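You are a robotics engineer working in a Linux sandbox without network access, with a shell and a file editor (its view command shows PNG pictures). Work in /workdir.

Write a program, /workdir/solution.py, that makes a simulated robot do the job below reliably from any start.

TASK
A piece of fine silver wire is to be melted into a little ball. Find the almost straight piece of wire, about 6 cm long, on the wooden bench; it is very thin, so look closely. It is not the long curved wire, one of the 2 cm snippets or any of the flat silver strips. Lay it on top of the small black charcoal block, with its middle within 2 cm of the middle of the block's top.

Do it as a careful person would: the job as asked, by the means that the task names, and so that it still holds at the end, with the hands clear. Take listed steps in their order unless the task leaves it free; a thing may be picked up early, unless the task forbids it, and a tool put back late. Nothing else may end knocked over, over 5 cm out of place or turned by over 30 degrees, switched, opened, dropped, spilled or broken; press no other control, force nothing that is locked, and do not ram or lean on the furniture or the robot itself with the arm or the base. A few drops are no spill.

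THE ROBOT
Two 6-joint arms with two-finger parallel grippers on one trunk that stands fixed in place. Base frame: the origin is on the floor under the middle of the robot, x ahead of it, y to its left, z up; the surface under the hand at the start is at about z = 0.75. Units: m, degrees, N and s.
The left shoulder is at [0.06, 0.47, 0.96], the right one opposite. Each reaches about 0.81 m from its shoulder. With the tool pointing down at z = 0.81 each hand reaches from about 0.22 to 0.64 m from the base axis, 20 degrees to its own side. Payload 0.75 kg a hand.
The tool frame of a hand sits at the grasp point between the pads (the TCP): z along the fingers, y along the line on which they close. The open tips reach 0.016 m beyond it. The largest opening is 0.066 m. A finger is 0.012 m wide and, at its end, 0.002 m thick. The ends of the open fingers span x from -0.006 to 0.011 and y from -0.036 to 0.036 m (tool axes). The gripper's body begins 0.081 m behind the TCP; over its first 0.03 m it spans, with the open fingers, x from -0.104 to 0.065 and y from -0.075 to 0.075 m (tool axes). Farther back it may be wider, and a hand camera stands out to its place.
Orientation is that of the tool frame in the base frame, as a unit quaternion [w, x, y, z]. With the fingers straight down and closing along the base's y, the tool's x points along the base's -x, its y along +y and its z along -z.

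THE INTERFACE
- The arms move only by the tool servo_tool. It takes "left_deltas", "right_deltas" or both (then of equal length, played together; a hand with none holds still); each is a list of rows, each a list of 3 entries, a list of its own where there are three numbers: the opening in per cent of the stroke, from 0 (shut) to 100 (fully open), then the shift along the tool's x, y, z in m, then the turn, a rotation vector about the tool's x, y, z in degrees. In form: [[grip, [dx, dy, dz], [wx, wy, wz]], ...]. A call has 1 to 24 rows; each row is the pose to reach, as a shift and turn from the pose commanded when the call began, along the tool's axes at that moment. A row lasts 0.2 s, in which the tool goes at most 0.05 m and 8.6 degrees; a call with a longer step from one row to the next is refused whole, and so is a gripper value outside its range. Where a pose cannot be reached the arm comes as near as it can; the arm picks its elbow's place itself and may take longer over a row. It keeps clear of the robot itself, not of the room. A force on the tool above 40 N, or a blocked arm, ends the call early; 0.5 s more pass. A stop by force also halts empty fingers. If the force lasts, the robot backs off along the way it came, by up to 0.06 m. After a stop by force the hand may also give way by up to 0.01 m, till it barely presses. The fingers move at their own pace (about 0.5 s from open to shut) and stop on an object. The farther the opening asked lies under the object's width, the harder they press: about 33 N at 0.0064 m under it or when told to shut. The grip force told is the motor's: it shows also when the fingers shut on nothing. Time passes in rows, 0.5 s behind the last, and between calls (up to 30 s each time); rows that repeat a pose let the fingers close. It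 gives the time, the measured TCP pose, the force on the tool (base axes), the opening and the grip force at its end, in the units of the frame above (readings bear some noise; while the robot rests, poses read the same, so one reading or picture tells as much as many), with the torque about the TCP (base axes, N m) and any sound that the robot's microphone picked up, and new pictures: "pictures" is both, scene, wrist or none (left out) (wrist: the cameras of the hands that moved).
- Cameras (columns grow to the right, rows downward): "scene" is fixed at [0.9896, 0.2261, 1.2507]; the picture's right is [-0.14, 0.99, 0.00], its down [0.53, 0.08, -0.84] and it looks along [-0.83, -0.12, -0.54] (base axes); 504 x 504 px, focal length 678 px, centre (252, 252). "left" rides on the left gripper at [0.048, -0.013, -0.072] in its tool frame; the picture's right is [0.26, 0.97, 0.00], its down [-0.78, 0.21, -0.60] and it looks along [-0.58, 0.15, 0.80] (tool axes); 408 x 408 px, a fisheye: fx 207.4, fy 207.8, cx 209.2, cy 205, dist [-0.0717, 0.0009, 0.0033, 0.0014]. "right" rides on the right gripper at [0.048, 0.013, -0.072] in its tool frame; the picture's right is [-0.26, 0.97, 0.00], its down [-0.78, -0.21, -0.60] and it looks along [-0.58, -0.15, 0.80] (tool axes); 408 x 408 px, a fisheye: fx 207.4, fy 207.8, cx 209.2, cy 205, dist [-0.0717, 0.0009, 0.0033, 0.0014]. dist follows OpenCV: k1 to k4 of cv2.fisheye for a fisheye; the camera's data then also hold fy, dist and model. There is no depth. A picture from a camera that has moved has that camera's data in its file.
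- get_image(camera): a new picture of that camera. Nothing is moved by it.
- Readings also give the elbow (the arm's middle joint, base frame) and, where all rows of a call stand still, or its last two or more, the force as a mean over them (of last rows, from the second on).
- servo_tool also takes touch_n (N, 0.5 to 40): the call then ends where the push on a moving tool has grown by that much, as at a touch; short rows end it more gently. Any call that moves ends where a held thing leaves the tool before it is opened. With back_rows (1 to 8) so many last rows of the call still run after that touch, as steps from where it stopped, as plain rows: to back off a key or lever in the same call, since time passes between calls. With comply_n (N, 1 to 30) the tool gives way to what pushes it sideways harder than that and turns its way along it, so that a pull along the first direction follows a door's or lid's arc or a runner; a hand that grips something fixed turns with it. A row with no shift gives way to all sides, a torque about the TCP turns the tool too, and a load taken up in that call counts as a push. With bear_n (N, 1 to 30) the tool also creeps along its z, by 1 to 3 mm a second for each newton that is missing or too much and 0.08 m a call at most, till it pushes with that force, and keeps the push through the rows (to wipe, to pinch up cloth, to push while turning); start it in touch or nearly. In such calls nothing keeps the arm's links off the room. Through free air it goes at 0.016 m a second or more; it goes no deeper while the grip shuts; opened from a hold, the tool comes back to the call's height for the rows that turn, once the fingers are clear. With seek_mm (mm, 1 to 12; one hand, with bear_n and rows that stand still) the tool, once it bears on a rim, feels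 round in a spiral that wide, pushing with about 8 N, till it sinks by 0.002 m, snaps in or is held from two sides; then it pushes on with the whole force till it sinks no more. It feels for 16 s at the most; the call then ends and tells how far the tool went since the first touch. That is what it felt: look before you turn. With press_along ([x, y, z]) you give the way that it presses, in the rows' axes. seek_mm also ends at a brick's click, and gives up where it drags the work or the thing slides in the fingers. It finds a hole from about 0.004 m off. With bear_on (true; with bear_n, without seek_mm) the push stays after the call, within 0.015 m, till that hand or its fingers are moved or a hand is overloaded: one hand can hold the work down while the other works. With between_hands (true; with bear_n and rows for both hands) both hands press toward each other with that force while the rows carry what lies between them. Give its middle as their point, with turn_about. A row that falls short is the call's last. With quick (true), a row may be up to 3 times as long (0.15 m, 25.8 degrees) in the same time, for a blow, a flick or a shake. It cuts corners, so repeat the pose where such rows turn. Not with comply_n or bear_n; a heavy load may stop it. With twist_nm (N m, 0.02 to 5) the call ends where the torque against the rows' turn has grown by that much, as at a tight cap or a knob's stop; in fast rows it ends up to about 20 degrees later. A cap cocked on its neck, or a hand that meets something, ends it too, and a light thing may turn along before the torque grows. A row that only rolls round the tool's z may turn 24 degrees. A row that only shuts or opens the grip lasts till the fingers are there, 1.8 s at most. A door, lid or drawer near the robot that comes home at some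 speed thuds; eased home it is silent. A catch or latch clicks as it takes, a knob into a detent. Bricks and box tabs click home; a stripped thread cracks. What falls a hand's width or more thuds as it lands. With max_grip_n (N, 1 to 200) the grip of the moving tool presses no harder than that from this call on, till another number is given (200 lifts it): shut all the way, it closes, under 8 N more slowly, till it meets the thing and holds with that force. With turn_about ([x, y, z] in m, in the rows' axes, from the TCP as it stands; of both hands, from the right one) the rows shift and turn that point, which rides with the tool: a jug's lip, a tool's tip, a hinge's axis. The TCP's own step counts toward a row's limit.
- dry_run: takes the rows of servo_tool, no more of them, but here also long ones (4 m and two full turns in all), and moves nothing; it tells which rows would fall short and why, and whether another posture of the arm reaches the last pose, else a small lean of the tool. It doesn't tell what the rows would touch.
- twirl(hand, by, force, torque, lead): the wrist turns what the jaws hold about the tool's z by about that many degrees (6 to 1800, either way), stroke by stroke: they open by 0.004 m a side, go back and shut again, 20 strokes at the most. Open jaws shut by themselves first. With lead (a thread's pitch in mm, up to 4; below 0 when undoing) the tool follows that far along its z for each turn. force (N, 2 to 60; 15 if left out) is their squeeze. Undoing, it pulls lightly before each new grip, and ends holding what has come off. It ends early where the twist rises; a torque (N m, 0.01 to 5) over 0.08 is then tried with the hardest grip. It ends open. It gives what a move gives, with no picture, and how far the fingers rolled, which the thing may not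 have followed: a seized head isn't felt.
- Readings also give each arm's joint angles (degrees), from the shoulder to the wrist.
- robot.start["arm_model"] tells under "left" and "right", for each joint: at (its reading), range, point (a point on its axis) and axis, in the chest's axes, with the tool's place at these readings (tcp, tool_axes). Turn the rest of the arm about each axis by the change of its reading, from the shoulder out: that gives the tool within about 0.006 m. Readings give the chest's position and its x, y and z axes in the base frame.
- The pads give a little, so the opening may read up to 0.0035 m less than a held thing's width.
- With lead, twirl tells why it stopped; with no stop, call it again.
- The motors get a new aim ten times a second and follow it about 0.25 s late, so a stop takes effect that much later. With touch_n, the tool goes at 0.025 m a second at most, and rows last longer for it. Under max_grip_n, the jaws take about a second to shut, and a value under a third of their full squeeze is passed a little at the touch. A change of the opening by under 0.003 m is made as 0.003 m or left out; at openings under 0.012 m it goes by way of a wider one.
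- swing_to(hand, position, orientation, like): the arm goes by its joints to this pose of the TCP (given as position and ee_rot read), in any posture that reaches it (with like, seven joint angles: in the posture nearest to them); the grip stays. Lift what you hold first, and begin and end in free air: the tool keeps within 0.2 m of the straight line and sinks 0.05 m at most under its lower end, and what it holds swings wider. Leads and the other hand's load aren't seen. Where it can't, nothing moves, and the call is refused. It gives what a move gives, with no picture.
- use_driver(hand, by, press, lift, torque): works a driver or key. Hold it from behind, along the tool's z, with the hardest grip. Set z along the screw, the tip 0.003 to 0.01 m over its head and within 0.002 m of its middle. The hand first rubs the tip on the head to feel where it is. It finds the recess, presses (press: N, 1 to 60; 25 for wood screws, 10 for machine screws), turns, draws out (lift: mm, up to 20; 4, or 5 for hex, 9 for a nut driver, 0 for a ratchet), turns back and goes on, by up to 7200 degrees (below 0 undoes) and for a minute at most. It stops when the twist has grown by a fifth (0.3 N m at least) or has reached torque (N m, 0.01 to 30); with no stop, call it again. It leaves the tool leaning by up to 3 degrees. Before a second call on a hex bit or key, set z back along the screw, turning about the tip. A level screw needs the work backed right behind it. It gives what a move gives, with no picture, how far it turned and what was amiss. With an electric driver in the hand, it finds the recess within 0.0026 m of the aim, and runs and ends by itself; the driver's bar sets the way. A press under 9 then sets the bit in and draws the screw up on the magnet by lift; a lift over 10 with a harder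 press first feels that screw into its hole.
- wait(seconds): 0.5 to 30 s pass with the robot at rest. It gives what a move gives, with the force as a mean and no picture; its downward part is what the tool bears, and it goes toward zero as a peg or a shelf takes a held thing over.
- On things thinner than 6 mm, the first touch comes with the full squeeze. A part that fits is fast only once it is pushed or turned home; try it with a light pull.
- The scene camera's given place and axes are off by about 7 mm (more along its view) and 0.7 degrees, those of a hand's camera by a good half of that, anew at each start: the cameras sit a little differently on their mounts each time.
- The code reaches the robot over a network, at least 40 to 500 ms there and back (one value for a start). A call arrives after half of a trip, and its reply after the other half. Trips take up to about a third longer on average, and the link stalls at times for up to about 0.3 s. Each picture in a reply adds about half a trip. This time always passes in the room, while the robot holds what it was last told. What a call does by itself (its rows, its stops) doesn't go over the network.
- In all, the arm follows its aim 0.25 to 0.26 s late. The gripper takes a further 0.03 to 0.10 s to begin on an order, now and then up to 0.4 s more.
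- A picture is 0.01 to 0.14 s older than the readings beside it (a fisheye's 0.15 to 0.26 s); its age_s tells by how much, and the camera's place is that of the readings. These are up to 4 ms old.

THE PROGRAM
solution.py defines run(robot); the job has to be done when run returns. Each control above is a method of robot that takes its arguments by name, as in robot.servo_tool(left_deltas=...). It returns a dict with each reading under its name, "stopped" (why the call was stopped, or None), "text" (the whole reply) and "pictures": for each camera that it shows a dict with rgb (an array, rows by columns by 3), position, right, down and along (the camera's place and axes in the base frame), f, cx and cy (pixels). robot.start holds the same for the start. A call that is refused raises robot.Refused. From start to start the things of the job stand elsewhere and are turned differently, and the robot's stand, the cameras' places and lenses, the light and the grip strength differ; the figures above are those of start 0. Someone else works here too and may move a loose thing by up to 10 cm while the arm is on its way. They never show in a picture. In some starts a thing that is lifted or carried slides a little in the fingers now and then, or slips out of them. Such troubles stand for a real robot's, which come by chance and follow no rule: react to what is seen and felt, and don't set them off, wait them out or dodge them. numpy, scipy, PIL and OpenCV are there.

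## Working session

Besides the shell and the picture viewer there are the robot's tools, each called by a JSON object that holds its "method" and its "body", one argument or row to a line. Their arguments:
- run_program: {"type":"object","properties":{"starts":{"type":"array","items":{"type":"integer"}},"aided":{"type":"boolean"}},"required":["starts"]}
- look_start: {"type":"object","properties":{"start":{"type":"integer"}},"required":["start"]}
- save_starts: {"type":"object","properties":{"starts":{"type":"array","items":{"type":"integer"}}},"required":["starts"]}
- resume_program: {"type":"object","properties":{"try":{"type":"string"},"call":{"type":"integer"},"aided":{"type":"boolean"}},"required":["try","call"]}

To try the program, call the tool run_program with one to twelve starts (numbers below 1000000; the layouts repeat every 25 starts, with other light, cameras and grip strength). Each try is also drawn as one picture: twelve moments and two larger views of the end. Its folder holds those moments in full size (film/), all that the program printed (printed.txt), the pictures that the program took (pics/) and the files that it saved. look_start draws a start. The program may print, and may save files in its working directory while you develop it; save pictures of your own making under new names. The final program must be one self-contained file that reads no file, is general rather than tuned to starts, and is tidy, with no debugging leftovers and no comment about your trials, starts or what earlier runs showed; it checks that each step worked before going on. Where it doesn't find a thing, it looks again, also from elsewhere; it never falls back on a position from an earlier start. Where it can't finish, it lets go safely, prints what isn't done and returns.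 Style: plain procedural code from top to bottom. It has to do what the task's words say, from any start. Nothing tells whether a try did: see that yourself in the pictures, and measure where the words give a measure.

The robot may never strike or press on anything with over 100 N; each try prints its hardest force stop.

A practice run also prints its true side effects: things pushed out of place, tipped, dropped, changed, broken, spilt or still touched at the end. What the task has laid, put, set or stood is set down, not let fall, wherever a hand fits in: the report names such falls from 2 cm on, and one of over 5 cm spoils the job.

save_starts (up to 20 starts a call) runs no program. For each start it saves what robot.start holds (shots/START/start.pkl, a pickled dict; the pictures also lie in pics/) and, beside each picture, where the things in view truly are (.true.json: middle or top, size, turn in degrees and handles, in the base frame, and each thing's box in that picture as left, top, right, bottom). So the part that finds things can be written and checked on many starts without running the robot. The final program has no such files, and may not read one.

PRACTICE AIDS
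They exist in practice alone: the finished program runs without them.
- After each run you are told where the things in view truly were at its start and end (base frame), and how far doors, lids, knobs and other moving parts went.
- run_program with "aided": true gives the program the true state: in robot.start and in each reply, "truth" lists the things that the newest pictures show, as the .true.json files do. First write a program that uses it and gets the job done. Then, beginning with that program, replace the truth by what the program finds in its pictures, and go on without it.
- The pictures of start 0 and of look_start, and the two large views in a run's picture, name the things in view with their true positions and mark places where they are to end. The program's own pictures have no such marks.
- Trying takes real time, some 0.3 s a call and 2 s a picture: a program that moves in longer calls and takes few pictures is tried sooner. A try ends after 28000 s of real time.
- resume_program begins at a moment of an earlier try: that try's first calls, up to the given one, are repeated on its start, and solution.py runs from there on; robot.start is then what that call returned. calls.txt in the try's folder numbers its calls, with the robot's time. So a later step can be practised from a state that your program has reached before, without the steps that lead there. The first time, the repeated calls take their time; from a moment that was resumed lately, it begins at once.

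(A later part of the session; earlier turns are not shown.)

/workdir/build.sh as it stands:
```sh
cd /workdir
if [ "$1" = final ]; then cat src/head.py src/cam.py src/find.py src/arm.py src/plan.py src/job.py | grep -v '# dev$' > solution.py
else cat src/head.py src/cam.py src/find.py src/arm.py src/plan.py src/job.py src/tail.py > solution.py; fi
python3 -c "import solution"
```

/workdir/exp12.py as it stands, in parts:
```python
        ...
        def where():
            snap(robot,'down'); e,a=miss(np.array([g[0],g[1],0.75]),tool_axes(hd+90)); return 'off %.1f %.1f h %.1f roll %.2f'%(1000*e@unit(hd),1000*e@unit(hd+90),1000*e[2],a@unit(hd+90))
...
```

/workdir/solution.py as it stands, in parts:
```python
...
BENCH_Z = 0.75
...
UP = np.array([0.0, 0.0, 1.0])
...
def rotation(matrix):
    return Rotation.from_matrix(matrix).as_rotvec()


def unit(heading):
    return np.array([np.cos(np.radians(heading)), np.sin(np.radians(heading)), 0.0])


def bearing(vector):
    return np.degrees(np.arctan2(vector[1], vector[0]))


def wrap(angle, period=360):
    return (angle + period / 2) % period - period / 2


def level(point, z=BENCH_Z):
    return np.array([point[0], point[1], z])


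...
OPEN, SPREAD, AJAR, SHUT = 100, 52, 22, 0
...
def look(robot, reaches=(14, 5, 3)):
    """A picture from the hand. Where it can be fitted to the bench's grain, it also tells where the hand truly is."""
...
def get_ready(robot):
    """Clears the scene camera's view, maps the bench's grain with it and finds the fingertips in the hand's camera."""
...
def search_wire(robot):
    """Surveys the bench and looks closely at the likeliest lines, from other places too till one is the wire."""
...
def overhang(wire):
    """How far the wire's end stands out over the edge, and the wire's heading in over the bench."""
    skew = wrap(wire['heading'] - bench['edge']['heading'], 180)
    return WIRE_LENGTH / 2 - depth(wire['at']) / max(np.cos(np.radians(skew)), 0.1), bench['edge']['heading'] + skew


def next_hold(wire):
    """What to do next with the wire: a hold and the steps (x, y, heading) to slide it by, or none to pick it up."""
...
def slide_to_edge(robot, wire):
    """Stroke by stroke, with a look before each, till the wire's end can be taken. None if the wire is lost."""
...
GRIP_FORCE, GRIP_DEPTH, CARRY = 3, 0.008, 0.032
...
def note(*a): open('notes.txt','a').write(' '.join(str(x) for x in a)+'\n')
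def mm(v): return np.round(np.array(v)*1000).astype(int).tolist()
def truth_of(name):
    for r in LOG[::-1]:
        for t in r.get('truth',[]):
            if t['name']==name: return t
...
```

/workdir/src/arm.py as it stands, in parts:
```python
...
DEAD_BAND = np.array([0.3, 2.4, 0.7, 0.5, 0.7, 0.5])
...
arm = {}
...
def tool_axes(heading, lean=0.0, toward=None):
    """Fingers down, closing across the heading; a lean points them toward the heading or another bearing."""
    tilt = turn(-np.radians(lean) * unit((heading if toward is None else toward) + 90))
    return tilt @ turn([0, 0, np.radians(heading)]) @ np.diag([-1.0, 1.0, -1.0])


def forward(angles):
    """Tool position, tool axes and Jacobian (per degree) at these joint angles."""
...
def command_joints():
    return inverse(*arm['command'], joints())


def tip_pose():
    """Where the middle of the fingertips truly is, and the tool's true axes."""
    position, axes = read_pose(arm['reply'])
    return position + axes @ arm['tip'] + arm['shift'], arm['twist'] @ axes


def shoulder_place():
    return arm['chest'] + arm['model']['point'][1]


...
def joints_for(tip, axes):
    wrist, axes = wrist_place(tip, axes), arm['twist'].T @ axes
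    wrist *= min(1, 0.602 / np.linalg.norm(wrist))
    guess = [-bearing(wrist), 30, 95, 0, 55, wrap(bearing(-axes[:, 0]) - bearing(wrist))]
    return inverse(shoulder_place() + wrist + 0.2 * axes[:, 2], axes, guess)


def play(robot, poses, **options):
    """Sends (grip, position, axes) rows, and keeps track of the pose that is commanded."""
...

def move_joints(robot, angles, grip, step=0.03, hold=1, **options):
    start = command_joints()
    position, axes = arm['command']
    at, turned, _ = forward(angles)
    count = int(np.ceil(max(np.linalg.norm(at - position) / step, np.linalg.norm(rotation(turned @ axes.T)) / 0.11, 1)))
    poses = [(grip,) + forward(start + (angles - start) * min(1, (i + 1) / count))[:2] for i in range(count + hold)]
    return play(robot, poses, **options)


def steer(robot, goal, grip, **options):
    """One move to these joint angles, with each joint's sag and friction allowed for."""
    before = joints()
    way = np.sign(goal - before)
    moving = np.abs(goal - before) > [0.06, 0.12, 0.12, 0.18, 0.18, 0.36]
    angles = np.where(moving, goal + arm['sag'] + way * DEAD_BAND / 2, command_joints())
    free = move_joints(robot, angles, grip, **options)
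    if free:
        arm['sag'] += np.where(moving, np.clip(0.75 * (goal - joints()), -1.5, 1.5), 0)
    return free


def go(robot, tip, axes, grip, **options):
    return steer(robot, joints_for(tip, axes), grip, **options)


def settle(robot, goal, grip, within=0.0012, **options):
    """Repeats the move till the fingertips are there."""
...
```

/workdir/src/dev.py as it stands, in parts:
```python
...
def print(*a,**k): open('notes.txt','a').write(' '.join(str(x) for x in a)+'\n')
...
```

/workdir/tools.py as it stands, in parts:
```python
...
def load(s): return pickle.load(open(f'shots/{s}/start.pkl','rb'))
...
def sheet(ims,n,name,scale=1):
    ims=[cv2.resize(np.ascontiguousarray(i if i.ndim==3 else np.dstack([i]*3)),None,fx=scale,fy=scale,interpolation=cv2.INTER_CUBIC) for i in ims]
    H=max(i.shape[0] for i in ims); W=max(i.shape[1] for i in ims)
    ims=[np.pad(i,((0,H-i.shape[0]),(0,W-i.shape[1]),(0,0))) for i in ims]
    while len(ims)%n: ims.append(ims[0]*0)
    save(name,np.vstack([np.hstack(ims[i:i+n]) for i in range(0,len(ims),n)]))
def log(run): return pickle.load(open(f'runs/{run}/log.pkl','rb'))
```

```bash
cd /workdir; for s in 3 1 2 7; do echo "== $s"; cut -c1-150 runs/042_start$s/notes.txt; done
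```

```text
== 3
tips [10.1  0.6  7.7] 1.5
survey 8 block [615, 102, 750] 0 0.54 torch [582, -68, 750] edge 248
guesses 0.74[341, -1] 0.55[361, 287] 0.42[378, 235] 0.38[585, 164]
  look [342, -3] -66 1 score 0.84 miss [3, 0] 2 truth ([345, -5, 750], -90.0, 0)
  look [342, -3] -66 1 score 0.84 miss [0, 0] 0 truth ([345, -5, 750], -90.0, 0)
stroke grip 52 tool 25 lean 0 r 0.557 land True [4, -1, 1] to [299, -3] -64 n 4
  look [298, -4] -66 1 score 0.86 miss [1, 0] -1 truth ([302, -6, 750], -90.0, 0)
stroke grip 52 tool 24 lean 0 r 0.533 land True [0, 0, 1] to [289, -3] -30 n 4
  look [289, 0] -36 1 score 0.77 miss [-2, 3] -6 truth ([291, -1, 750], -61.0, 0)
stroke grip 52 tool -126 lean 0 r 0.522 land True [0, 1, 2] to [277, 0] 0 n 4
  look [278, 1] -2 1 score 0.49 miss [2, 0] -2 truth ([281, -1, 750], -24.0, 0)
stroke grip 0 tool -92 lean 0 r 0.522 land True [0, -1, 2] to [258, 1] -2 n 2
  look [262, -1] 18 -1 score 0.28 miss [4, -4] 20 truth ([262, 1, 750], -24.0, 0)
  look [261, 3] -1 1 score 0.54 miss [3, 0] 2 truth ([262, 1, 750], -24.0, 0)
gripped [1, -2, -9] gap 0.0 12.8 overhang 16 ([262, 3, 753], -17.0, 20)
  in hand 0.37 [9, 4] 9 at [332, 7, 793] ([323, 3, 794], -17.0, 20)
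lay strain 2.3
  in hand 0.46 [7, -2] -6 at [625, 102, 789] ([633, 116, 790], -123.0, 50)
block [77, -37, 0] 0.24 tool 75 35 ([633, 116, 790], -123.0, 50)
down [0, -1, 1] ([623, 115, 782], -122.0, 49)
laid 0.34 [-46, -136, 20] block [60, 129, 0] 0.25 ([613, 140, 750], -115.0, 180) [613, 98, 760]
== 1
tips [ 6.3 -4.1 10.9] 0.3
survey 8 block [560, 170, 750] 0 0.74 torch [573, -71, 750] edge 240
guesses 0.84[304, 26] 0.47[441, 76] 0.39[466, 217] 0.38[317, 299]
  look [305, 24] -68 1 score 0.88 miss [2, 0] 0 truth ([316, 23, 750], -90.0, 0)
  look [304, 26] -68 1 score 0.87 miss [-2, 0] 0 truth ([316, 23, 750], -90.0, 0)
stroke grip 52 tool 22 lean 0 r 0.520 land True [1, 0, 2] to [304, 27] -30 n 4
  look [305, 26] -36 1 score 0.80 miss [1, 0] -7 truth ([315, 25, 750], -59.0, 0)
stroke grip 52 tool -127 lean 1 r 0.514 land True [2, 0, 2] to [294, 31] 0 n 4
  look [300, 36] -20 1 score 0.67 miss [3, 4] -20 truth ([309, 35, 750], -43.0, 0)
stroke grip 52 tool -110 lean 1 r 0.503 land True [1, 0, 2] to [275, 36] 0 n 4
  look [280, 40] -2 1 score 0.49 miss [4, 3] -2 truth ([289, 38, 750], -24.0, 0)
stroke grip 0 tool -92 lean 0 r 0.493 land True [-1, 1, 2] to [250, 41] -2 n 2
  look [257, 44] -3 1 score 0.53 miss [6, 1] -1 truth ([261, 42, 750], -27.0, 0)
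  look [252, 44] -3 1 score 0.49 miss [-5, 0] 0 truth ([261, 42, 750], -27.0, 0)
  look [251, 45] -5 1 score 0.62 miss [-1, 0] -2 truth ([261, 42, 750], -27.0, 0)
gripped [2, -1, -8] gap 0.0 12.9 overhang 18 ([262, 43, 753], -19.0, 21)
  in hand 0.32 [1, 2] 4 at [311, 44, 788] ([320, 41, 789], -19.0, 20)
lay strain 2.0
  in hand 0.14 [1, 1] 0 at [569, 174, 787] ([576, 170, 788], 161.0, 20)
  look [249, 48] -22 1 score 0.13 miss [-3, 3] -17 truth ([572, 168, 770], 157.0, 0)
  look [227, 34] -20 -1 score 0.18 miss [-24, -13] -16 truth ([572, 168, 770], 157.0, 0)
survey 8 block [554, 169, 750] 0 0.78 torch [573, -70, 750] edge 240
guesses 0.37[338, -98] 0.37[481, 171] 0.37[511, 294] 0.35[289, -64]
  look [340, -101] -82 1 score 0.19 miss [3, 2] 3 truth ([572, 168, 770], 157.0, 0)
  look [483, 168] 87 1 score 0.31 miss [-3, -2] 2 truth ([572, 168, 770], 157.0, 0)
  look [516, 293] -6 -1 score 0.18 miss [5, -1] -3 truth ([572, 168, 770], 157.0, 0)
  look [289, -69] -96 1 score 0.20 miss [5, 0] -6 truth ([572, 168, 770], 157.0, 0)
survey 8 block [554, 169, 750] 0 0.72 torch [574, -69, 750] edge 239
guesses 0.48[401, 198] 0.38[448, -42] 0.38[274, 118] 0.37[352, -141]
  look [402, 191] 43 -1 score 0.08 miss [-4, -6] -4 truth ([572, 168, 770], 157.0, 0)
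  look [448, -41] 88 -1 score 0.21 miss [1, 1] 0 truth ([572, 168, 770], 157.0, 0)
  look [273, 107] 80 1 score 0.23 miss [-11, -1] -2 truth ([572, 168, 770], 157.0, 0)
  look [346, -148] -67 -1 score 0.08 miss [4, -7] 3 truth ([572, 168, 770], 157.0, 0)
survey 8 block [554, 169, 750] 0 0.8 torch [574, -73, 750] edge 240
guesses 0.47[288, -79] 0.44[435, 99] 0.44[304, 0] 0.39[301, 204]
  look [289, -71] -94 1 score 0.24 miss [-8, 1] -4 truth ([572, 168, 770], 157.0, 0)
  look [434, 99] -64 -1 score 0.25 miss [-1, -1] 6 truth ([572, 168, 770], 157.0, 0)
  look [309, 3] 82 1 score 0.11 miss [4, -5] -4 truth ([572, 168, 770], 157.0, 0)
  look [300, 198] 88 -1 score 0.19 miss [-6, 0] 0 truth ([572, 168, 770], 157.0, 0)
Not done: the short wire was not found on the bench
== 2
tips [ 1.3  1.2 21.1] 0.1
survey 8 block [480, 23, 750] -35 0.77 torch [577, -65, 750] edge 241
guesses 0.82[344, 126] 0.40[508, 297] 0.39[465, 220] 0.37[577, 185]
  look [344, 126] -67 1 score 0.74 miss [1, 0] 0 truth ([354, 120, 750], -90.0, 0)
  look [346, 122] -65 1 score 0.76 miss [4, 0] 2 truth ([354, 120, 750], -90.0, 0)
stroke grip 52 tool 26 lean 0 r 0.454 land True [1, -1, 2] to [301, 123] -68 n 4
  look [316, 122] -75 1 score 0.57 miss [5, 7] -7 truth ([324, 121, 750], -101.0, 0)
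stroke grip 52 tool 14 lean 0 r 0.432 land True [-2, 0, 2] to [274, 123] -68 n 4
  look [273, 128] -70 -1 score 0.62 miss [-5, 1] -2 truth ([278, 123, 750], -46.0, 180)
stroke grip 52 tool 20 lean 0 r 0.404 land True [1, 0, 2] to [271, 129] -38 n 3
  look [268, 130] -53 1 score 0.59 miss [-3, -4] -16 truth ([278, 124, 750], -75.0, 0)
stroke grip 52 tool 37 lean 0 r 0.397 land True [0, 0, 3] to [268, 129] -15 n 4
  look [262, 132] -17 1 score 0.39 miss [-5, 1] -3 truth ([274, 126, 750], -39.0, 0)
stroke grip 0 tool 73 lean 1 r 0.398 land True [-1, 2, 3] to [250, 136] -17 n 2
  look [263, 131] -12 1 score 0.38 miss [15, -1] 6 truth ([261, 130, 750], -39.0, 0)
  look [254, 134] -15 1 score 0.54 miss [-10, 1] -3 truth ([261, 130, 750], -39.0, 0)
  look [261, 132] -14 1 score 0.41 miss [8, -1] 1 truth ([261, 130, 750], -39.0, 0)
  look [248, 136] -17 1 score 0.41 miss [-14, 1] -3 truth ([261, 130, 750], -39.0, 0)
  look [261, 132] -12 1 score 0.39 miss [14, 0] 4 truth ([261, 130, 750], -39.0, 0)
  look [248, 136] -16 1 score 0.46 miss [-14, 1] -4 truth ([261, 130, 750], -39.0, 0)
  look [256, 133] -15 1 score 0.24 miss [9, 0] 1 truth ([261, 130, 750], -39.0, 0)
  look [251, 135] -16 1 score 0.67 miss [4, 0] 0 truth ([261, 130, 750], -39.0, 0)
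gripped [-1, 0, -10] gap 0.0 22.9 overhang 18 ([263, 134, 752], -32.0, 21)
  in hand 0.39 [11, -6] -18 at [318, 111, 793] ([321, 110, 803], -3.0, 156)
lay strain 1.3
  in hand 0.44 [7, -2] -4 at [477, 29, 792] ([468, 21, 802], 63.0, 139)
block [1, 0, 0] 0.85 tool -138 28 ([468, 21, 802], 63.0, 139)
down [1, 0, 0] ([472, 16, 789], 62.0, 139)
laid 0.43 [-18, 5, 20] block [1, -1, 0] 0.93 ([469, 21, 769], 56.0, 72) [488, 17, 760]
== 7
tips [ 5.6 -3.6 15.1] 0.5
survey 8 block [502, 157, 750] 25 0.59 torch [585, 29, 750] edge 254
guesses 0.84[341, 199] 0.57[485, 321] 0.48[550, -58] 0.42[591, 135]
  look [341, 200] -67 1 score 0.85 miss [0, 1] 0 truth ([337, 201, 750], -90.0, 0)
  look [341, 199] -66 1 score 0.81 miss [1, 0] 0 truth ([337, 201, 750], -90.0, 0)
stroke grip 52 tool 24 lean 0 r 0.393 land True [0, 0, 2] to [298, 192] -68 n 4
  look [298, 192] -68 1 score 0.86 miss [-1, 0] 0 truth ([294, 194, 750], -91.0, 0)
stroke grip 52 tool 21 lean 0 r 0.368 land True [-1, -2, 2] to [286, 192] -38 n 4
  look [284, 196] -39 1 score 0.76 miss [-4, 0] -1 truth ([279, 198, 750], -62.0, 0)
stroke grip 52 tool 51 lean 0 r 0.357 land True [-1, 0, 2] to [286, 192] 0 n 4
  look [280, 201] -15 1 score 0.74 miss [-4, 7] -14 truth ([275, 204, 750], -39.0, 0)
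stroke grip 0 tool 75 lean 0 r 0.359 land True [-1, 1, 1] to [265, 205] -15 n 2
  look [264, 205] -15 1 score 0.67 miss [-1, 1] 0 truth ([259, 207, 750], -39.0, 0)
gripped [-1, 0, -10] gap 0.0 0.1 overhang 19 ([259, 207, 751], -31.0, 28)
  in hand 0.35 [12, 4] 12 at [333, 191, 789] ([319, 193, 769], -6.0, 87)
lay strain 1.1
  in hand 0.18 [14, 3] -11 at [510, 149, 787] ([324, 211, 750], -11.0, 0)
  look [275, 199] -18 1 score 0.07 miss [12, -4] -3 truth ([324, 211, 750], -11.0, 0)
  look [316, 206] 9 1 score 0.44 miss [50, 14] 24 truth ([324, 211, 750], -11.0, 0)
  look [331, 209] 12 1 score 0.85 miss [14, 1] 3 truth ([324, 211, 750], -11.0, 0)
stroke grip 52 tool -78 lean 1 r 0.371 land True [0, 2, 1] to [288, 194] 10 n 4
  look [289, 196] 11 1 score 0.49 miss [1, 3] 0 truth ([284, 198, 750], -13.0, 0)
stroke grip 0 tool -80 lean 0 r 0.362 land True [1, 1, 1] to [265, 192] 11 n 2
  look [267, 195] 11 1 score 0.57 miss [5, 2] 0 truth ([256, 196, 750], -13.0, 1)
gripped [-1, 1, -6] gap 0.0002 14.3 overhang 17 ([256, 194, 749], 11.0, 88)
  in hand 0.32 [7, 1] 2 at [328, 212, 785] ([311, 209, 782], 10.0, 87)
lay strain 1.6
  in hand 0.66 [5, -11] -4 at [513, 150, 789] ([487, 152, 786], 28.0, 88)
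block [-1, 0, 0] 0.55 tool -152 15 ([487, 152, 786], 28.0, 88)
down [0, 1, 1] ([475, 160, 774], 28.0, 87)
laid 0.62 [11, -14, 20] block [-1, -1, 0] 0.73 ([474, 160, 769], 18.0, 65) [495, 158, 760]
```

```bash
cd /workdir; cat > t1.py <<'E'
exec(open('lab.py').read())
ims=[]
for s in (3,1,2,7):
    L=pickle.load(open(f'runs/042_start{s}/log.pkl','rb'))
    k=[i for i,r in enumerate(L) if 'pose' in r and r['pose'][2]<0.002 and i>0 and L[i-1].get('left_finger_force',0)>-1]
    sel=[]
    for i in k:
        w=[t for t in L[i].get('truth',[]) if t['name']=='short silver wire']
        if w and w[0]['centre'][2]>0.756: sel.append(i); print(s,i,w[0], L[i-1]['left_finger_force'])
    for i in sel[-2:]: ims.append(L[i]['pictures']['left']['rgb'][0:300,54:354])
sheet(ims,4,'t.png',1.3)
E
python3 t1.py
```

```text
3 105 {'name': 'short silver wire', 'centre': [0.323, 0.003, 0.794], 'size': [0.054, 0.024, 0.001], 'yaw': -17.0, 'tilt': 20, 'foot_top_z': [0.787, 0.802]} 12.6
3 119 {'name': 'short silver wire', 'centre': [0.633, 0.116, 0.79], 'size': [0.054, 0.024, 0.001], 'yaw': -123.0, 'tilt': 50, 'foot_top_z': [0.773, 0.807]} 12.5
1 112 {'name': 'short silver wire', 'centre': [0.32, 0.041, 0.789], 'size': [0.054, 0.024, 0.001], 'yaw': -19.0, 'tilt': 20, 'foot_top_z': [0.782, 0.796]} 12.5
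1 124 {'name': 'short silver wire', 'centre': [0.576, 0.17, 0.788], 'size': [0.054, 0.024, 0.001], 'yaw': 161.0, 'tilt': 20, 'foot_top_z': [0.781, 0.795]} 12.5
2 169 {'name': 'short silver wire', 'centre': [0.321, 0.11, 0.803], 'size': [0.054, 0.024, 0.001], 'yaw': -3.0, 'tilt': 156, 'foot_top_z': [0.796, 0.811]} 23.0
2 175 {'name': 'short silver wire', 'centre': [0.468, 0.021, 0.802], 'size': [0.054, 0.024, 0.001], 'yaw': 63.0, 'tilt': 139, 'foot_top_z': [0.792, 0.811]} 22.3
7 112 {'name': 'short silver wire', 'centre': [0.319, 0.193, 0.769], 'size': [0.054, 0.024, 0.001], 'yaw': -6.0, 'tilt': 87, 'foot_top_z': [0.74, 0.799]} 0.1
7 185 {'name': 'short silver wire', 'centre': [0.311, 0.209, 0.782], 'size': [0.054, 0.024, 0.001], 'yaw': 10.0, 'tilt': 87, 'foot_top_z': [0.761, 0.804]} 14.2
7 190 {'name': 'short silver wire', 'centre': [0.487, 0.152, 0.786], 'size': [0.054, 0.024, 0.001], 'yaw': 28.0, 'tilt': 88, 'foot_top_z': [0.764, 0.807]} 14.3
```

View /workdir/t.png

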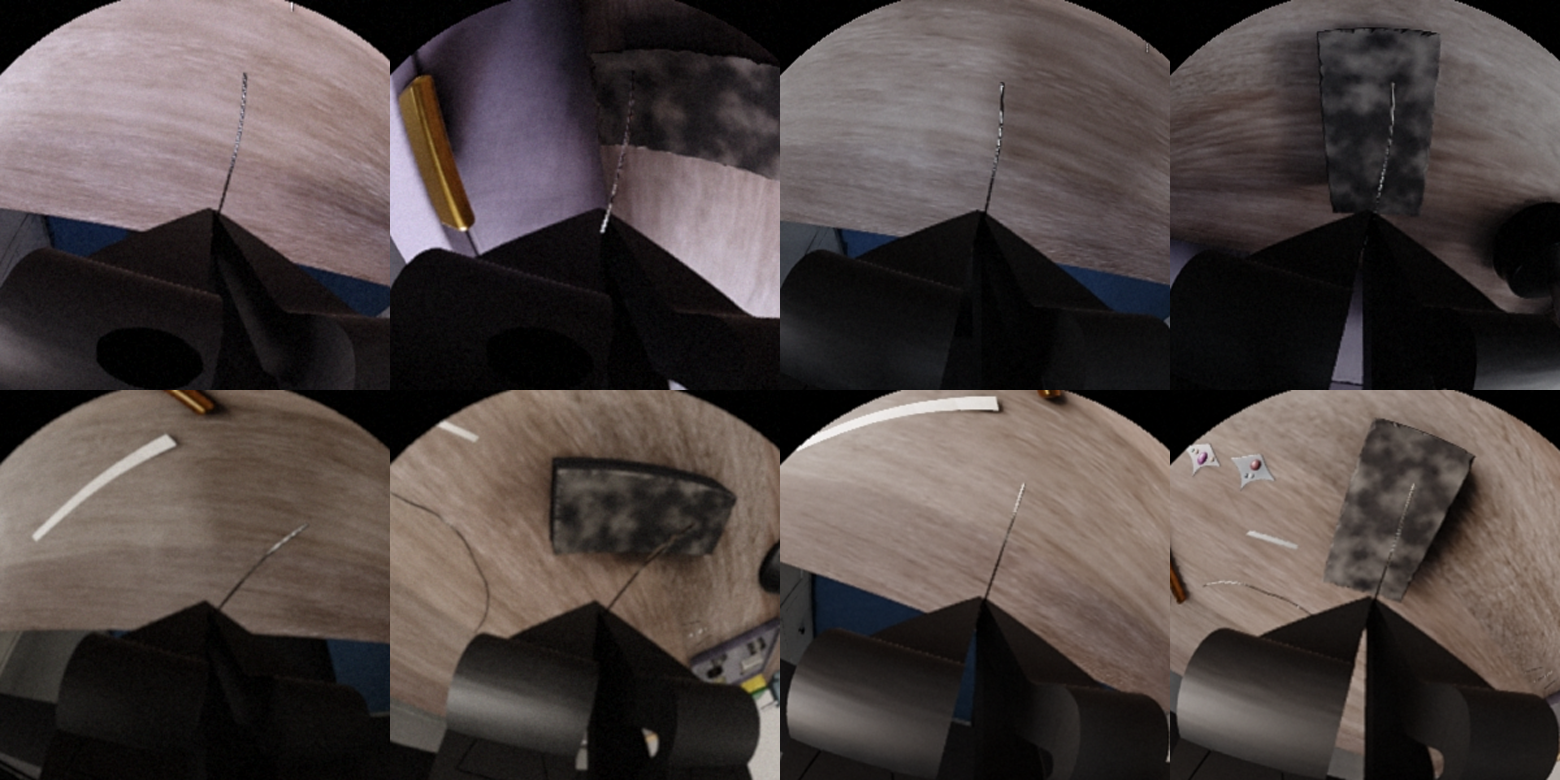

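```bash
cd /workdir; cat > t1.py <<'E'
exec(open('lab.py').read())
def show(s,a,b):
    L=pickle.load(open(f'runs/042_start{s}/log.pkl','rb'))
    for i in range(a,b):
        r=L[i]; T={t['name']:t for t in r.get('truth',[])}
        w=T.get('short silver wire'); k=T.get('charcoal block')
        print(i,np.round(r['left_position'],3) if r.get('left_position') is not None else 'pic',r.get('left_finger_gap'),r.get('left_finger_force'),w and (w['centre'],w['yaw'],w['tilt']),k and k['centre'],r.get('stopped'))
show(1,122,134); print(); show(7,104,114); print(); show(2,163,170)
E
python3 t1.py; python3 - <<'E'
import pickle
L=pickle.load(open('/workdir/runs/042_start7/log.pkl','rb'))
for i in (109,110): print(L[i]['text'][:900])
E
```

```text
122 [0.553 0.15  0.795] 0.0 12.7 ([0.53, 0.15, 0.788], 162.0, 20) [0.568, 0.169, 0.76] None
123 [0.6   0.17  0.794] 0.0 12.5 ([0.576, 0.17, 0.788], 161.0, 20) [0.568, 0.169, 0.76] None
124 pic None None ([0.576, 0.17, 0.788], 161.0, 20) [0.568, 0.169, 0.76] None
125 [0.554 0.149 0.798] 0.015 0.1 ([0.572, 0.168, 0.77], 157.0, 0) [0.562, 0.168, 0.76] None
126 [0.504 0.129 0.798] 0.015 0.1 ([0.572, 0.168, 0.77], 157.0, 0) [0.562, 0.168, 0.76] None
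127 [0.454 0.108 0.798] 0.015 0.0 ([0.572, 0.168, 0.77], 157.0, 0) [0.562, 0.168, 0.76] None
128 [0.406 0.088 0.798] 0.015 0.0 ([0.572, 0.168, 0.77], 157.0, 0) [0.562, 0.168, 0.76] None
129 [0.353 0.07  0.798] 0.015 0.1 ([0.572, 0.168, 0.77], 157.0, 0) [0.562, 0.168, 0.76] None
130 [0.303 0.054 0.799] 0.015 0.0 ([0.572, 0.168, 0.77], 157.0, 0) [0.562, 0.168, 0.76] None
131 [0.252 0.039 0.797] 0.015 0.1 ([0.572, 0.168, 0.77], 157.0, 0) [0.562, 0.168, 0.76] None
132 pic None None None [0.562, 0.168, 0.76] None
133 [0.261 0.04  0.795] 0.015 0.1 None [0.562, 0.168, 0.76] None

104 [0.237 0.202 0.768] 0.015 0.0 ([0.259, 0.207, 0.75], -39.0, 0) [0.495, 0.158, 0.76] None
105 [0.236 0.201 0.755] 0.0152 0.8 ([0.259, 0.207, 0.75], -39.0, 0) [0.495, 0.158, 0.76] None
106 [0.234 0.205 0.753] 0.015 0.1 ([0.259, 0.207, 0.75], -39.0, 0) [0.495, 0.158, 0.76] None
107 [0.236 0.201 0.756] 0.015 0.0 ([0.259, 0.207, 0.75], -39.0, 0) [0.495, 0.158, 0.76] None
108 [0.234 0.202 0.753] 0.015 0.0 ([0.259, 0.207, 0.75], -39.0, 0) [0.495, 0.158, 0.76] None
109 [0.234 0.203 0.752] 0.0 0.1 ([0.259, 0.207, 0.751], -31.0, 28) [0.495, 0.158, 0.76] None
110 [0.235 0.203 0.773] 0.0 0.0 ([0.262, 0.205, 0.762], -12.0, 90) [0.495, 0.158, 0.76] None
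111 [0.289 0.189 0.791] 0.0 0.1 ([0.319, 0.193, 0.769], -6.0, 87) [0.495, 0.158, 0.76] None
112 pic None None ([0.319, 0.193, 0.769], -6.0, 87) [0.495, 0.158, 0.76] None
113 [0.292 0.185 0.792] 0.0 0.0 ([0.322, 0.198, 0.77], 14.0, 96) [0.495, 0.158, 0.76] None

163 [0.241 0.144 0.783] 0.015 0.1 ([0.261, 0.13, 0.75], -39.0, 0) [0.488, 0.017, 0.76] None
164 [0.24  0.145 0.768] 0.0154 1.3 ([0.261, 0.13, 0.75], -39.0, 0) [0.488, 0.017, 0.76] None
165 [0.24  0.144 0.767] 0.0154 1.5 ([0.261, 0.13, 0.75], -39.0, 0) [0.488, 0.017, 0.76] None
166 [0.239 0.144 0.763] 0.0 22.9 ([0.263, 0.134, 0.752], -32.0, 21) [0.488, 0.017, 0.76] None
167 [0.24  0.146 0.778] 0.0 22.5 ([0.264, 0.127, 0.775], -4.0, 156) [0.488, 0.017, 0.76] None
168 [0.296 0.129 0.806] 0.0 23.0 ([0.321, 0.11, 0.803], -3.0, 156) [0.488, 0.017, 0.76] None
169 pic None None ([0.321, 0.11, 0.803], -3.0, 156) [0.488, 0.017, 0.76] None
clock: 177.0
left_position: [0.2341, 0.2028, 0.7524]
left_ee_rot: [-0.001, 0.985, -0.133, -0.112]
left_contact_force: [1.4, -2.6, 3.2]
left_mean force: [1.21, -2.61, 4.08]
left_torque: [0.0, 0.0, 0.06]
left_finger_gap: 0.0
left_finger_force: 0.1
left_joint angles: [51.4, 27.0, 0.0, 120.6, 12.9, 42.6, -154.3]
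left_elbow: [0.1781, 0.322, 1.1999]
right_position: [0.2991, -0.3813, 1.0492]
right_ee_rot: [-0.004, 0.0, 1.0, 0.004]
right_contact_force: [-0.1, 0.9, 0.1]
right_mean force: [0.24, 0.2, -0.13]
right_torque: [0.0, -0.01, 0.0]
right_finger_gap: 0.066
right_finger_force: 0.1
right_joint angles: [20.0, -19.4, 0.0, 112.1, 0.5, 87.7, 19.9]
right_elbow: [0.019, -0.4851, 1.2629]
left joints allow a turn about the tool's z of: [20.0, -330.0]
chest position: [-0.0, 0.0, 0.96]
chest axes: [[1.0, 0.0, 0.0], [0.0, 1.0, 0.0], [0.0, 0.0, 1.0]]
clock: 179.2
left_position: [0.235, 0.203, 0.7734]
left_ee_rot: [-0.002, 0.985, -0.131, -0.11]
left_contact_force: [5.4, -6.1, -8.5]
left_torque: [-0.23, -0.14, 0.05]
left_finger_gap: 0.0
left_finger_force: 0.0
left_joint angles: [51.4, 23.4, 0.0, 120.7, 12.0, 45.6, -152.9]
left_elbow: [0.169, 0.3341, 1.2119]
right_position: [0.2991, -0.3813, 1.0492]
right_ee_rot: [-0.004, 0.0, 1.0, 0.004]
right_contact_force: [0.1, 1.0, 0.1]
right_torque: [0.0, -0.01, -0.02]
right_finger_gap: 0.066
right_finger_force: 0.0
right_joint angles: [20.0, -19.4, 0.0, 112.1, 0.5, 87.7, 19.9]
right_elbow: [0.019, -0.4851, 1.2629]
left joints allow a turn about the tool's z of: [20.0, -320.0]
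chest position: [-0.0, 0.0, 0.96]
chest axes: [[1.0, 0.0, 0.0], [0.0, 1.0, 0.0], [0.0, 0.0, 1.0]]
```

```bash
cd /workdir; python3 - <<'E'
def sub(f,a,b):
    s=open(f).read(); assert s.count(a)==1,(f,a); open(f,'w').write(s.replace(a,b))
sub('src/arm.py','''def move_joints(robot, angles, grip, step=0.03, hold=1, **options):
    start = command_joints()
    position, axes = arm['command']
    at, turned, _ = forward(angles)
    count = int(np.ceil(max(np.linalg.norm(at - position) / step, np.linalg.norm(rotation(turned @ axes.T)) / 0.11, 1)))
    poses = [(grip,) + forward(start + (angles - start) * min(1, (i + 1) / count))[:2] for i in range(count + hold)]
    return play(robot, poses, **options)
''','''def move_joints(robot, angles, grip, step=0.03, hold=1, ahead=0, **options):
    """Moves the command to these joint angles; a first row takes it ahead by the joints' play."""
    start = command_joints() + ahead
    (position, axes, _), (at, turned, _) = forward(start), forward(angles)
    count = int(np.ceil(max(np.linalg.norm(at - position) / step, np.linalg.norm(rotation(turned @ axes.T)) / 0.11, 1)))
    shares = np.minimum(np.arange(int(np.abs(ahead).max() < 0.5), count + hold + 1) / count, 1)
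    return play(robot, [(grip,) + forward(start + (angles - start) * share)[:2] for share in shares], **options)
''')
sub('src/arm.py','''    angles = np.where(moving, goal + arm['sag'] + way * DEAD_BAND / 2, command_joints())
    free = move_joints(robot, angles, grip, **options)
''','''    command = command_joints()
    angles = np.where(moving, goal + arm['sag'] + way * DEAD_BAND / 2, command)
    ahead = moving * np.clip(angles - command - (goal - before), -DEAD_BAND, DEAD_BAND)
    free = move_joints(robot, angles, grip, ahead=ahead, **options)
''')
E
cat > src/exp_grip.py <<'E'

VARIANTS=[(0,200,8),(0,3,8),(0.5,200,8),(0,10,8),(0,200,4),(0,6,8),(0.1,200,8),(0,200,12),(0,20,8),(0.8,200,8)]
def real_run(robot):
    get_ready(robot)
    wire=search_wire(robot)
    k0=int(robot.start['left_position'][0]*1e4)%len(VARIANTS)
    for k in range(10):
        g,f,d=VARIANTS[(k+k0)%len(VARIANTS)]
        wire=slide_to_edge(robot,wire)
        if not wire: note('GX lost'); return
        off=level(np.array(truth_of('short silver wire')['centre'])-wire['at'],0)
        hold, inward = next_hold(wire), overhang(wire)[1]
        settle(robot, joints_for(hold['tip'] + 0.008 * UP, hold['axes']), AJAR, step=0.008,max_grip_n=200)
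        ok=settle(robot, joints_for(hold['tip'] - d/1000 * UP, hold['axes']), AJAR, step=0.004)
        t0=tip_pose()[0]; f0=arm['reply']['left_finger_force']
        play(robot, [(g,) + arm['command']] * 3, max_grip_n=f)
        tip,axes=tip_pose()
        def rel():
            t,a=tip_pose(); w=truth_of('short silver wire')
            return mm(np.array([unit(inward),unit(inward+90),UP])@axes@a.T@(np.array(w['centre'])-off-t)),w['tilt']
        out=['GX',(g,f,d),ok,'skew',round(inward),'out',mm(overhang(wire)[0]),'miss',mm(t0-hold['tip']),f0,'F',arm['reply']['left_finger_force'],arm['reply']['left_finger_gap'],rel()]
        go(robot, level(tip, BENCH_Z + 0.008), axes, g, step=0.005); out.append(rel())
        p=level(tip + 0.07 * unit(inward), BENCH_Z + CARRY)
        go(robot, p, axes, g, step=0.012, hold=2); look(robot); out.append(rel())
        go(robot, p, tool_axes(inward+180+60*np.sign(wrap(bearing(p-shoulder_place())-inward-180)),15), g); go(robot,p,axes,g,hold=2); look(robot); out.append(rel())
        note(*out)
        w=np.array(truth_of('short silver wire')['centre'])-off
        h=w-tip_pose()[0]
        settle(robot,joints_for(level(tip+0.05*unit(inward),BENCH_Z+0.003),axes),g,step=0.006)
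        play(robot, [(AJAR,) + arm['command']] * 4, max_grip_n=200)
        go(robot, tip_pose()[0] + 0.03 * UP, axes, AJAR, step=0.005)
        t=truth_of('short silver wire'); note('GX   released',mm(np.array(t['centre'])-off-tip-0.05*unit(inward)-level(h,0)),t['tilt'])
        wire=dict(wire,at=level(np.array(t['centre'])-off),heading=t['yaw']+23.5 if t['tilt']<90 else t['yaw']-23.5)
E
sh build.sh; cat src/exp_grip.py >> solution.py; python3 -c "import solution"
```

```text
(no output)
```

{"method": "run_program", "body": {
  "starts": [28,26,27,32],
  "aided": true
}}

```text
start 28: the program ran to its end; ended at 157 s after 99 calls; force stops 0; side effects: none; picture: runs/043_start28/film.png
truly, at the start (base frame, m): short silver wire middle [0.345, -0.005, 0.75], turned -90.0 degrees; charcoal block middle [0.613, 0.098, 0.76], turned 179.0 degrees; torch gas knob middle [0.585, -0.1, 0.875], turned to 0.0 degrees (shut 0.0, open 120.0); torch igniter button middle [0.585, -0.075, 0.897], slid to -0.0 (shut 0.0, open 0.005); narrow silver ring middle [0.515, -0.18, 0.756], turned -90.0 degrees; blackened silver ring middle [0.51, -0.212, 0.757], turned -90.0 degrees; steel bench block middle [0.35, -0.3, 0.76], turned -86.0 degrees; butane blowtorch middle [0.585, -0.059, 0.821], turned -90.0 degrees; soldering pick middle [0.434, 0.177, 0.754], turned 43.0 degrees; wide silver ring middle [0.56, -0.18, 0.76], turned -90.0 degrees; second silver bezel strip bend middle [0.345, 0.17, 0.75], turned to 0.0 degrees (shut 0.0, open 80.0); third silver bezel strip bend middle [0.352, 0.154, 0.751], turned to 0.0 degrees (shut 0.0, open 80.0); first silver bezel strip bend middle [0.336, 0.186, 0.75], turned to 0.0 degrees (shut 0.0, open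 80.0); fourth silver bezel strip bend middle [0.358, 0.141, 0.752], turned to 0.0 degrees (shut 0.0, open 80.0); brass tweezers middle [0.44, 0.221, 0.755], turned 46.0 degrees; silver bezel strip middle [0.328, 0.204, 0.751], turned -90.0 degrees
truly, at the end (base frame, m): short silver wire middle [0.288, 0.019, 0.75], turned -20.0 degrees; charcoal block middle [0.613, 0.098, 0.76], turned 179.0 degrees; third long silver wire bend middle [0.394, 0.0, 0.75], turned to -0.0 degrees (shut 0.0, open 80.0); second long silver wire bend middle [0.415, 0.029, 0.75], turned to -0.0 degrees (shut 0.0, open 80.0); first long silver wire bend middle [0.417, 0.064, 0.75], turned to -0.0 degrees (shut 0.0, open 80.0); long silver wire middle [0.403, 0.096, 0.75], turned -90.0 degrees; fourth silver bezel strip bend middle [0.358, 0.141, 0.752], turned to 0.0 degrees (shut 0.0, open 80.0); third silver bezel strip bend middle [0.352, 0.154, 0.751], turned to 0.0 degrees (shut 0.0, open 80.0); second silver bezel strip bend middle [0.345, 0.17, 0.75], turned to 0.0 degrees (shut 0.0, open 80.0); thin silver offcut middle [0.447, 0.086, 0.75], turned -90.0 degrees; first silver bezel strip bend middle [0.336, 0.186, 0.75], turned to 0.0 degrees (shut 0.0, open 80.0); soldering pick middle [0.434, 0.177, 0.754], turned 43.0 degrees; silver bezel strip middle [0.328, 0.204, 0.751], turned -90.0 degrees; silver star plate middle [0.47, 0.115, 0.75], turned -90.0 degrees; red stone middle [0.475, 0.114, 0.752], turned -60.0 degrees; silver star plate middle [0.464, 0.143, 0.75], turned -90.0 degrees
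truly, parts that move: torch gas knob turns from 0 (shut) to 120 (open) degrees: 0 at the start, 0 to 0 on the way, 0 at the end; torch igniter button slides from 0 (shut) to 5 (open) mm: -0 at the start, -0 to -0 on the way, -0 at the end; second silver bezel strip bend turns from 0 (shut) to 80 (open) degrees: 0 at the start, 0 to 0 on the way, 0 at the end; third silver bezel strip bend turns from 0 (shut) to 80 (open) degrees: 0 at the start, 0 to 0 on the way, 0 at the end; first silver bezel strip bend turns from 0 (shut) to 80 (open) degrees: 0 at the start, 0 to 0 on the way, 0 at the end; fourth silver bezel strip bend turns from 0 (shut) to 80 (open) degrees: 0 at the start, 0 to 0 on the way, 0 at the end; brass tweezers arm turns from 0 (shut) to 4 (open) degrees: -0 at the start, -0 to -0 on the way, -0 at the end; third hand jaw turns from 0 (shut) to 10 (open) degrees: -0 at the start, -0 to -0 on the way, -0 at the end

start 26: the program ran to its end; ended at 904 s after 496 calls; force stops 1, the hardest at 40 N; side effects: none; picture: runs/043_start26/film.png
truly, at the start (base frame, m): short silver wire middle [0.316, 0.023, 0.75], turned -90.0 degrees; charcoal block middle [0.568, 0.169, 0.76], turned 11.0 degrees; third hand jaw middle [0.58, 0.339, 0.826], turned to -0.0 degrees (shut 0.0, open 10.0); third hand arm middle [0.59, 0.301, 0.818], turned to 0.0 degrees (shut -25.0, open 50.0); soldering block middle [0.408, 0.456, 0.786], turned -69.0 degrees; third hand swivel middle [0.61, 0.271, 0.818], turned to 0.0 degrees (shut -80.0, open 80.0); soldering board middle [0.451, 0.465, 0.771], turned -90.0 degrees; torch igniter button middle [0.585, -0.075, 0.897], slid to -0.0 (shut 0.0, open 0.005); brass tweezers arm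 middle [0.439, 0.227, 0.755], turned to -0.0 degrees (shut 0.0, open 4.0); third long silver wire bend middle [0.394, 0.0, 0.75], turned to -0.0 degrees (shut 0.0, open 80.0); wire rack middle [0.443, 0.477, 0.757], turned -90.0 degrees; short silver offcut middle [0.394, 0.228, 0.75], turned -90.0 degrees; torch gas knob middle [0.585, -0.1, 0.875], turned to 0.0 degrees (shut 0.0, open 120.0); brass tweezers middle [0.44, 0.221, 0.755], turned 46.0 degrees; long silver offcut middle [0.38, 0.231, 0.75], turned -90.0 degrees; third hand stand middle [0.61, 0.272, 0.781], turned -90.0 degrees
truly, at the end (base frame, m): short silver wire middle [0.278, 0.046, 0.75], turned -8.0 degrees; charcoal block middle [0.568, 0.169, 0.76], turned 11.0 degrees; second long silver wire bend middle [0.415, 0.029, 0.75], turned to -0.0 degrees (shut 0.0, open 80.0); first long silver wire bend middle [0.417, 0.064, 0.75], turned to -0.0 degrees (shut 0.0, open 80.0); long silver wire middle [0.403, 0.096, 0.75], turned -90.0 degrees; fourth silver bezel strip bend middle [0.358, 0.141, 0.752], turned to 0.0 degrees (shut 0.0, open 80.0); third silver bezel strip bend middle [0.352, 0.154, 0.751], turned to 0.0 degrees (shut 0.0, open 80.0); second silver bezel strip bend middle [0.345, 0.17, 0.75], turned to 0.0 degrees (shut 0.0, open 80.0); thin silver offcut middle [0.447, 0.086, 0.75], turned -90.0 degrees; first silver bezel strip bend middle [0.336, 0.186, 0.75], turned to 0.0 degrees (shut 0.0, open 80.0); silver bezel strip middle [0.328, 0.204, 0.751], turned -90.0 degrees; soldering pick middle [0.434, 0.177, 0.754], turned 43.0 degrees; silver star plate middle [0.47, 0.115, 0.75], turned -90.0 degrees; red stone middle [0.475, 0.114, 0.752], turned -60.0 degrees; silver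 star plate middle [0.464, 0.144, 0.75], turned -90.0 degrees; long silver offcut middle [0.38, 0.231, 0.75], turned -90.0 degrees
truly, parts that move: third hand jaw turns from 0 (shut) to 10 (open) degrees: -0 at the start, -0 to -0 on the way, -0 at the end; third hand arm turns from -25 (shut) to 50 (open) degrees: 0 at the start, 0 to 0 on the way, 0 at the end; third hand swivel turns from -80 (shut) to 80 (open) degrees: 0 at the start, 0 to 0 on the way, 0 at the end; torch igniter button slides from 0 (shut) to 5 (open) mm: -0 at the start, -0 to -0 on the way, -0 at the end; brass tweezers arm turns from 0 (shut) to 4 (open) degrees: -0 at the start, -0 to -0 on the way, -0 at the end; third long silver wire bend turns from 0 (shut) to 80 (open) degrees: -0 at the start, -0 to -0 on the way, -0 at the end; torch gas knob turns from 0 (shut) to 120 (open) degrees: 0 at the start, 0 to 0 on the way, 0 at the end; fourth silver bezel strip bend turns from 0 (shut) to 80 (open) degrees: 0 at the start, 0 to 0 on the way, 0 at the end

start 27: the program ran to its end; ended at 954 s after 527 calls; force stops 0; side effects: none; picture: runs/043_start27/film.png
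truly, at the start (base frame, m): short silver wire middle [0.354, 0.12, 0.75], turned -90.0 degrees; charcoal block middle [0.488, 0.017, 0.76], turned -32.0 degrees; brass tweezers arm middle [0.439, 0.227, 0.755], turned to -0.0 degrees (shut 0.0, open 4.0); brass tweezers middle [0.44, 0.221, 0.755], turned 46.0 degrees; short silver offcut middle [0.394, 0.228, 0.75], turned -90.0 degrees; soldering pick middle [0.434, 0.177, 0.754], turned 43.0 degrees; third hand arm middle [0.59, 0.301, 0.818], turned to 0.0 degrees (shut -25.0, open 50.0); long silver offcut middle [0.38, 0.231, 0.75], turned -90.0 degrees; silver star plate middle [0.486, 0.176, 0.75], turned -90.0 degrees; third hand jaw middle [0.58, 0.339, 0.826], turned to -0.0 degrees (shut 0.0, open 10.0); third hand swivel middle [0.61, 0.271, 0.818], turned to 0.0 degrees (shut -80.0, open 80.0); silver star plate middle [0.464, 0.144, 0.75], turned -90.0 degrees; first silver bezel strip bend middle [0.336, 0.186, 0.75], turned to 0.0 degrees (shut 0.0, open 80.0); second silver bezel strip bend middle [0.345, 0.17, 0.75], turned to 0.0 degrees (shut 0.0, open 80.0); third silver bezel strip bend middle [0.352, 0.154, 0.751], turned to 0.0 degrees (shut 0.0, open 80.0); silver bezel strip middle [0.328, 0.204, 0.751], turned -90.0 degrees
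truly, at the end (base frame, m): short silver wire middle [0.278, 0.118, 0.75], turned 24.0 degrees; charcoal block middle [0.488, 0.017, 0.76], turned -32.0 degrees; fourth silver bezel strip bend middle [0.358, 0.141, 0.752], turned to 0.0 degrees (shut 0.0, open 80.0); third silver bezel strip bend middle [0.352, 0.154, 0.751], turned to 0.0 degrees (shut 0.0, open 80.0); second silver bezel strip bend middle [0.345, 0.17, 0.75], turned to 0.0 degrees (shut 0.0, open 80.0); first silver bezel strip bend middle [0.336, 0.186, 0.75], turned to 0.0 degrees (shut 0.0, open 80.0); silver bezel strip middle [0.328, 0.204, 0.751], turned -90.0 degrees; soldering pick middle [0.434, 0.177, 0.754], turned 43.0 degrees; thin silver offcut middle [0.447, 0.086, 0.75], turned -90.0 degrees; long silver offcut middle [0.38, 0.231, 0.75], turned -90.0 degrees; short silver offcut middle [0.394, 0.228, 0.75], turned -90.0 degrees; brass tweezers middle [0.44, 0.221, 0.755], turned 46.0 degrees; purple stone middle [0.466, 0.143, 0.752], turned -90.0 degrees; silver star plate middle [0.464, 0.144, 0.75], turned -90.0 degrees; silver star plate middle [0.47, 0.115, 0.75], turned -90.0 degrees; brass tweezers arm middle [0.439, 0.227, 0.755], turned to -0.0 degrees (shut 0.0, open 4.0)
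truly, parts that move: brass tweezers arm turns from 0 (shut) to 4 (open) degrees: -0 at the start, -0 to -0 on the way, -0 at the end; third hand arm turns from -25 (shut) to 50 (open) degrees: 0 at the start, 0 to 0 on the way, 0 at the end; third hand jaw turns from 0 (shut) to 10 (open) degrees: -0 at the start, -0 to -0 on the way, -0 at the end; third hand swivel turns from -80 (shut) to 80 (open) degrees: 0 at the start, 0 to 0 on the way, 0 at the end; first silver bezel strip bend turns from 0 (shut) to 80 (open) degrees: 0 at the start, 0 to 0 on the way, 0 at the end; second silver bezel strip bend turns from 0 (shut) to 80 (open) degrees: 0 at the start, 0 to 0 on the way, 0 at the end; third silver bezel strip bend turns from 0 (shut) to 80 (open) degrees: 0 at the start, 0 to 0 on the way, 0 at the end; third long silver wire bend turns from 0 (shut) to 80 (open) degrees: -0 at the start, -0 to -0 on the way, -0 at the end

start 32: the program ran to its end; ended at 1727 s after 960 calls; force stops 1, the hardest at 40 N; side effects: none; picture: runs/043_start32/film.png
truly, at the start (base frame, m): charcoal block middle [0.495, 0.158, 0.76], turned 25.0 degrees; soldering block middle [0.409, 0.556, 0.786], turned -69.0 degrees; long silver offcut middle [0.38, 0.331, 0.75], turned -90.0 degrees; third hand jaw middle [0.58, 0.439, 0.826], turned to -0.0 degrees (shut 0.0, open 10.0); brass tweezers arm middle [0.439, 0.327, 0.755], turned to -0.0 degrees (shut 0.0, open 4.0); soldering board middle [0.451, 0.565, 0.771], turned -90.0 degrees; brass tweezers middle [0.44, 0.321, 0.755], turned 46.0 degrees; silver bezel strip middle [0.328, 0.304, 0.751], turned -90.0 degrees; third hand arm middle [0.59, 0.401, 0.818], turned to 0.0 degrees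 (shut -25.0, open 50.0); first silver bezel strip bend middle [0.336, 0.286, 0.75], turned to 0.0 degrees (shut 0.0, open 80.0); wire rack middle [0.443, 0.576, 0.757], turned -90.0 degrees; second silver bezel strip bend middle [0.345, 0.27, 0.75], turned to 0.0 degrees (shut 0.0, open 80.0); soldering pick middle [0.434, 0.277, 0.754], turned 43.0 degrees; clear pot middle [0.332, 0.643, 0.789], turned -90.0 degrees; third silver bezel strip bend middle [0.352, 0.254, 0.751], turned to 0.0 degrees (shut 0.0, open 80.0); third hand swivel middle [0.61, 0.371, 0.818], turned to 0.0 degrees (shut -80.0, open 80.0)
truly, at the end (base frame, m): short silver wire middle [0.313, 0.2, 0.75], turned -9.0 degrees; charcoal block middle [0.495, 0.158, 0.76], turned 25.0 degrees; fourth silver bezel strip bend middle [0.358, 0.241, 0.752], turned to 0.0 degrees (shut 0.0, open 80.0); third silver bezel strip bend middle [0.352, 0.254, 0.751], turned to 0.0 degrees (shut 0.0, open 80.0); second silver bezel strip bend middle [0.345, 0.27, 0.75], turned to 0.0 degrees (shut 0.0, open 80.0); first silver bezel strip bend middle [0.336, 0.286, 0.75], turned to 0.0 degrees (shut 0.0, open 80.0); silver bezel strip middle [0.328, 0.304, 0.751], turned -90.0 degrees; long silver wire middle [0.403, 0.196, 0.75], turned -90.0 degrees; first long silver wire bend middle [0.418, 0.164, 0.75], turned to -0.0 degrees (shut 0.0, open 80.0); third long silver wire bend middle [0.394, 0.1, 0.75], turned to -0.0 degrees (shut 0.0, open 80.0); second long silver wire bend middle [0.415, 0.129, 0.75], turned to -0.0 degrees (shut 0.0, open 80.0); soldering pick middle [0.434, 0.277, 0.754], turned 43.0 degrees; long silver offcut middle [0.38, 0.331, 0.75], turned -90.0 degrees; brass tweezers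 middle [0.44, 0.321, 0.755], turned 46.0 degrees; silver star plate middle [0.464, 0.243, 0.75], turned -90.0 degrees; silver star plate middle [0.47, 0.215, 0.75], turned -90.0 degrees
truly, parts that move: third hand jaw turns from 0 (shut) to 10 (open) degrees: -0 at the start, -0 to -0 on the way, -0 at the end; brass tweezers arm turns from 0 (shut) to 4 (open) degrees: -0 at the start, -0 to -0 on the way, -0 at the end; third hand arm turns from -25 (shut) to 50 (open) degrees: 0 at the start, 0 to 0 on the way, 0 at the end; first silver bezel strip bend turns from 0 (shut) to 80 (open) degrees: 0 at the start, 0 to 0 on the way, 0 at the end; second silver bezel strip bend turns from 0 (shut) to 80 (open) degrees: 0 at the start, 0 to 0 on the way, 0 at the end; third silver bezel strip bend turns from 0 (shut) to 80 (open) degrees: 0 at the start, 0 to 0 on the way, 0 at the end; third hand swivel turns from -80 (shut) to 80 (open) degrees: 0 at the start, 0 to 0 on the way, 0 at the end; torch igniter button slides from 0 (shut) to 5 (open) mm: -0 at the start, -0 to -0 on the way, -0 at the end
```

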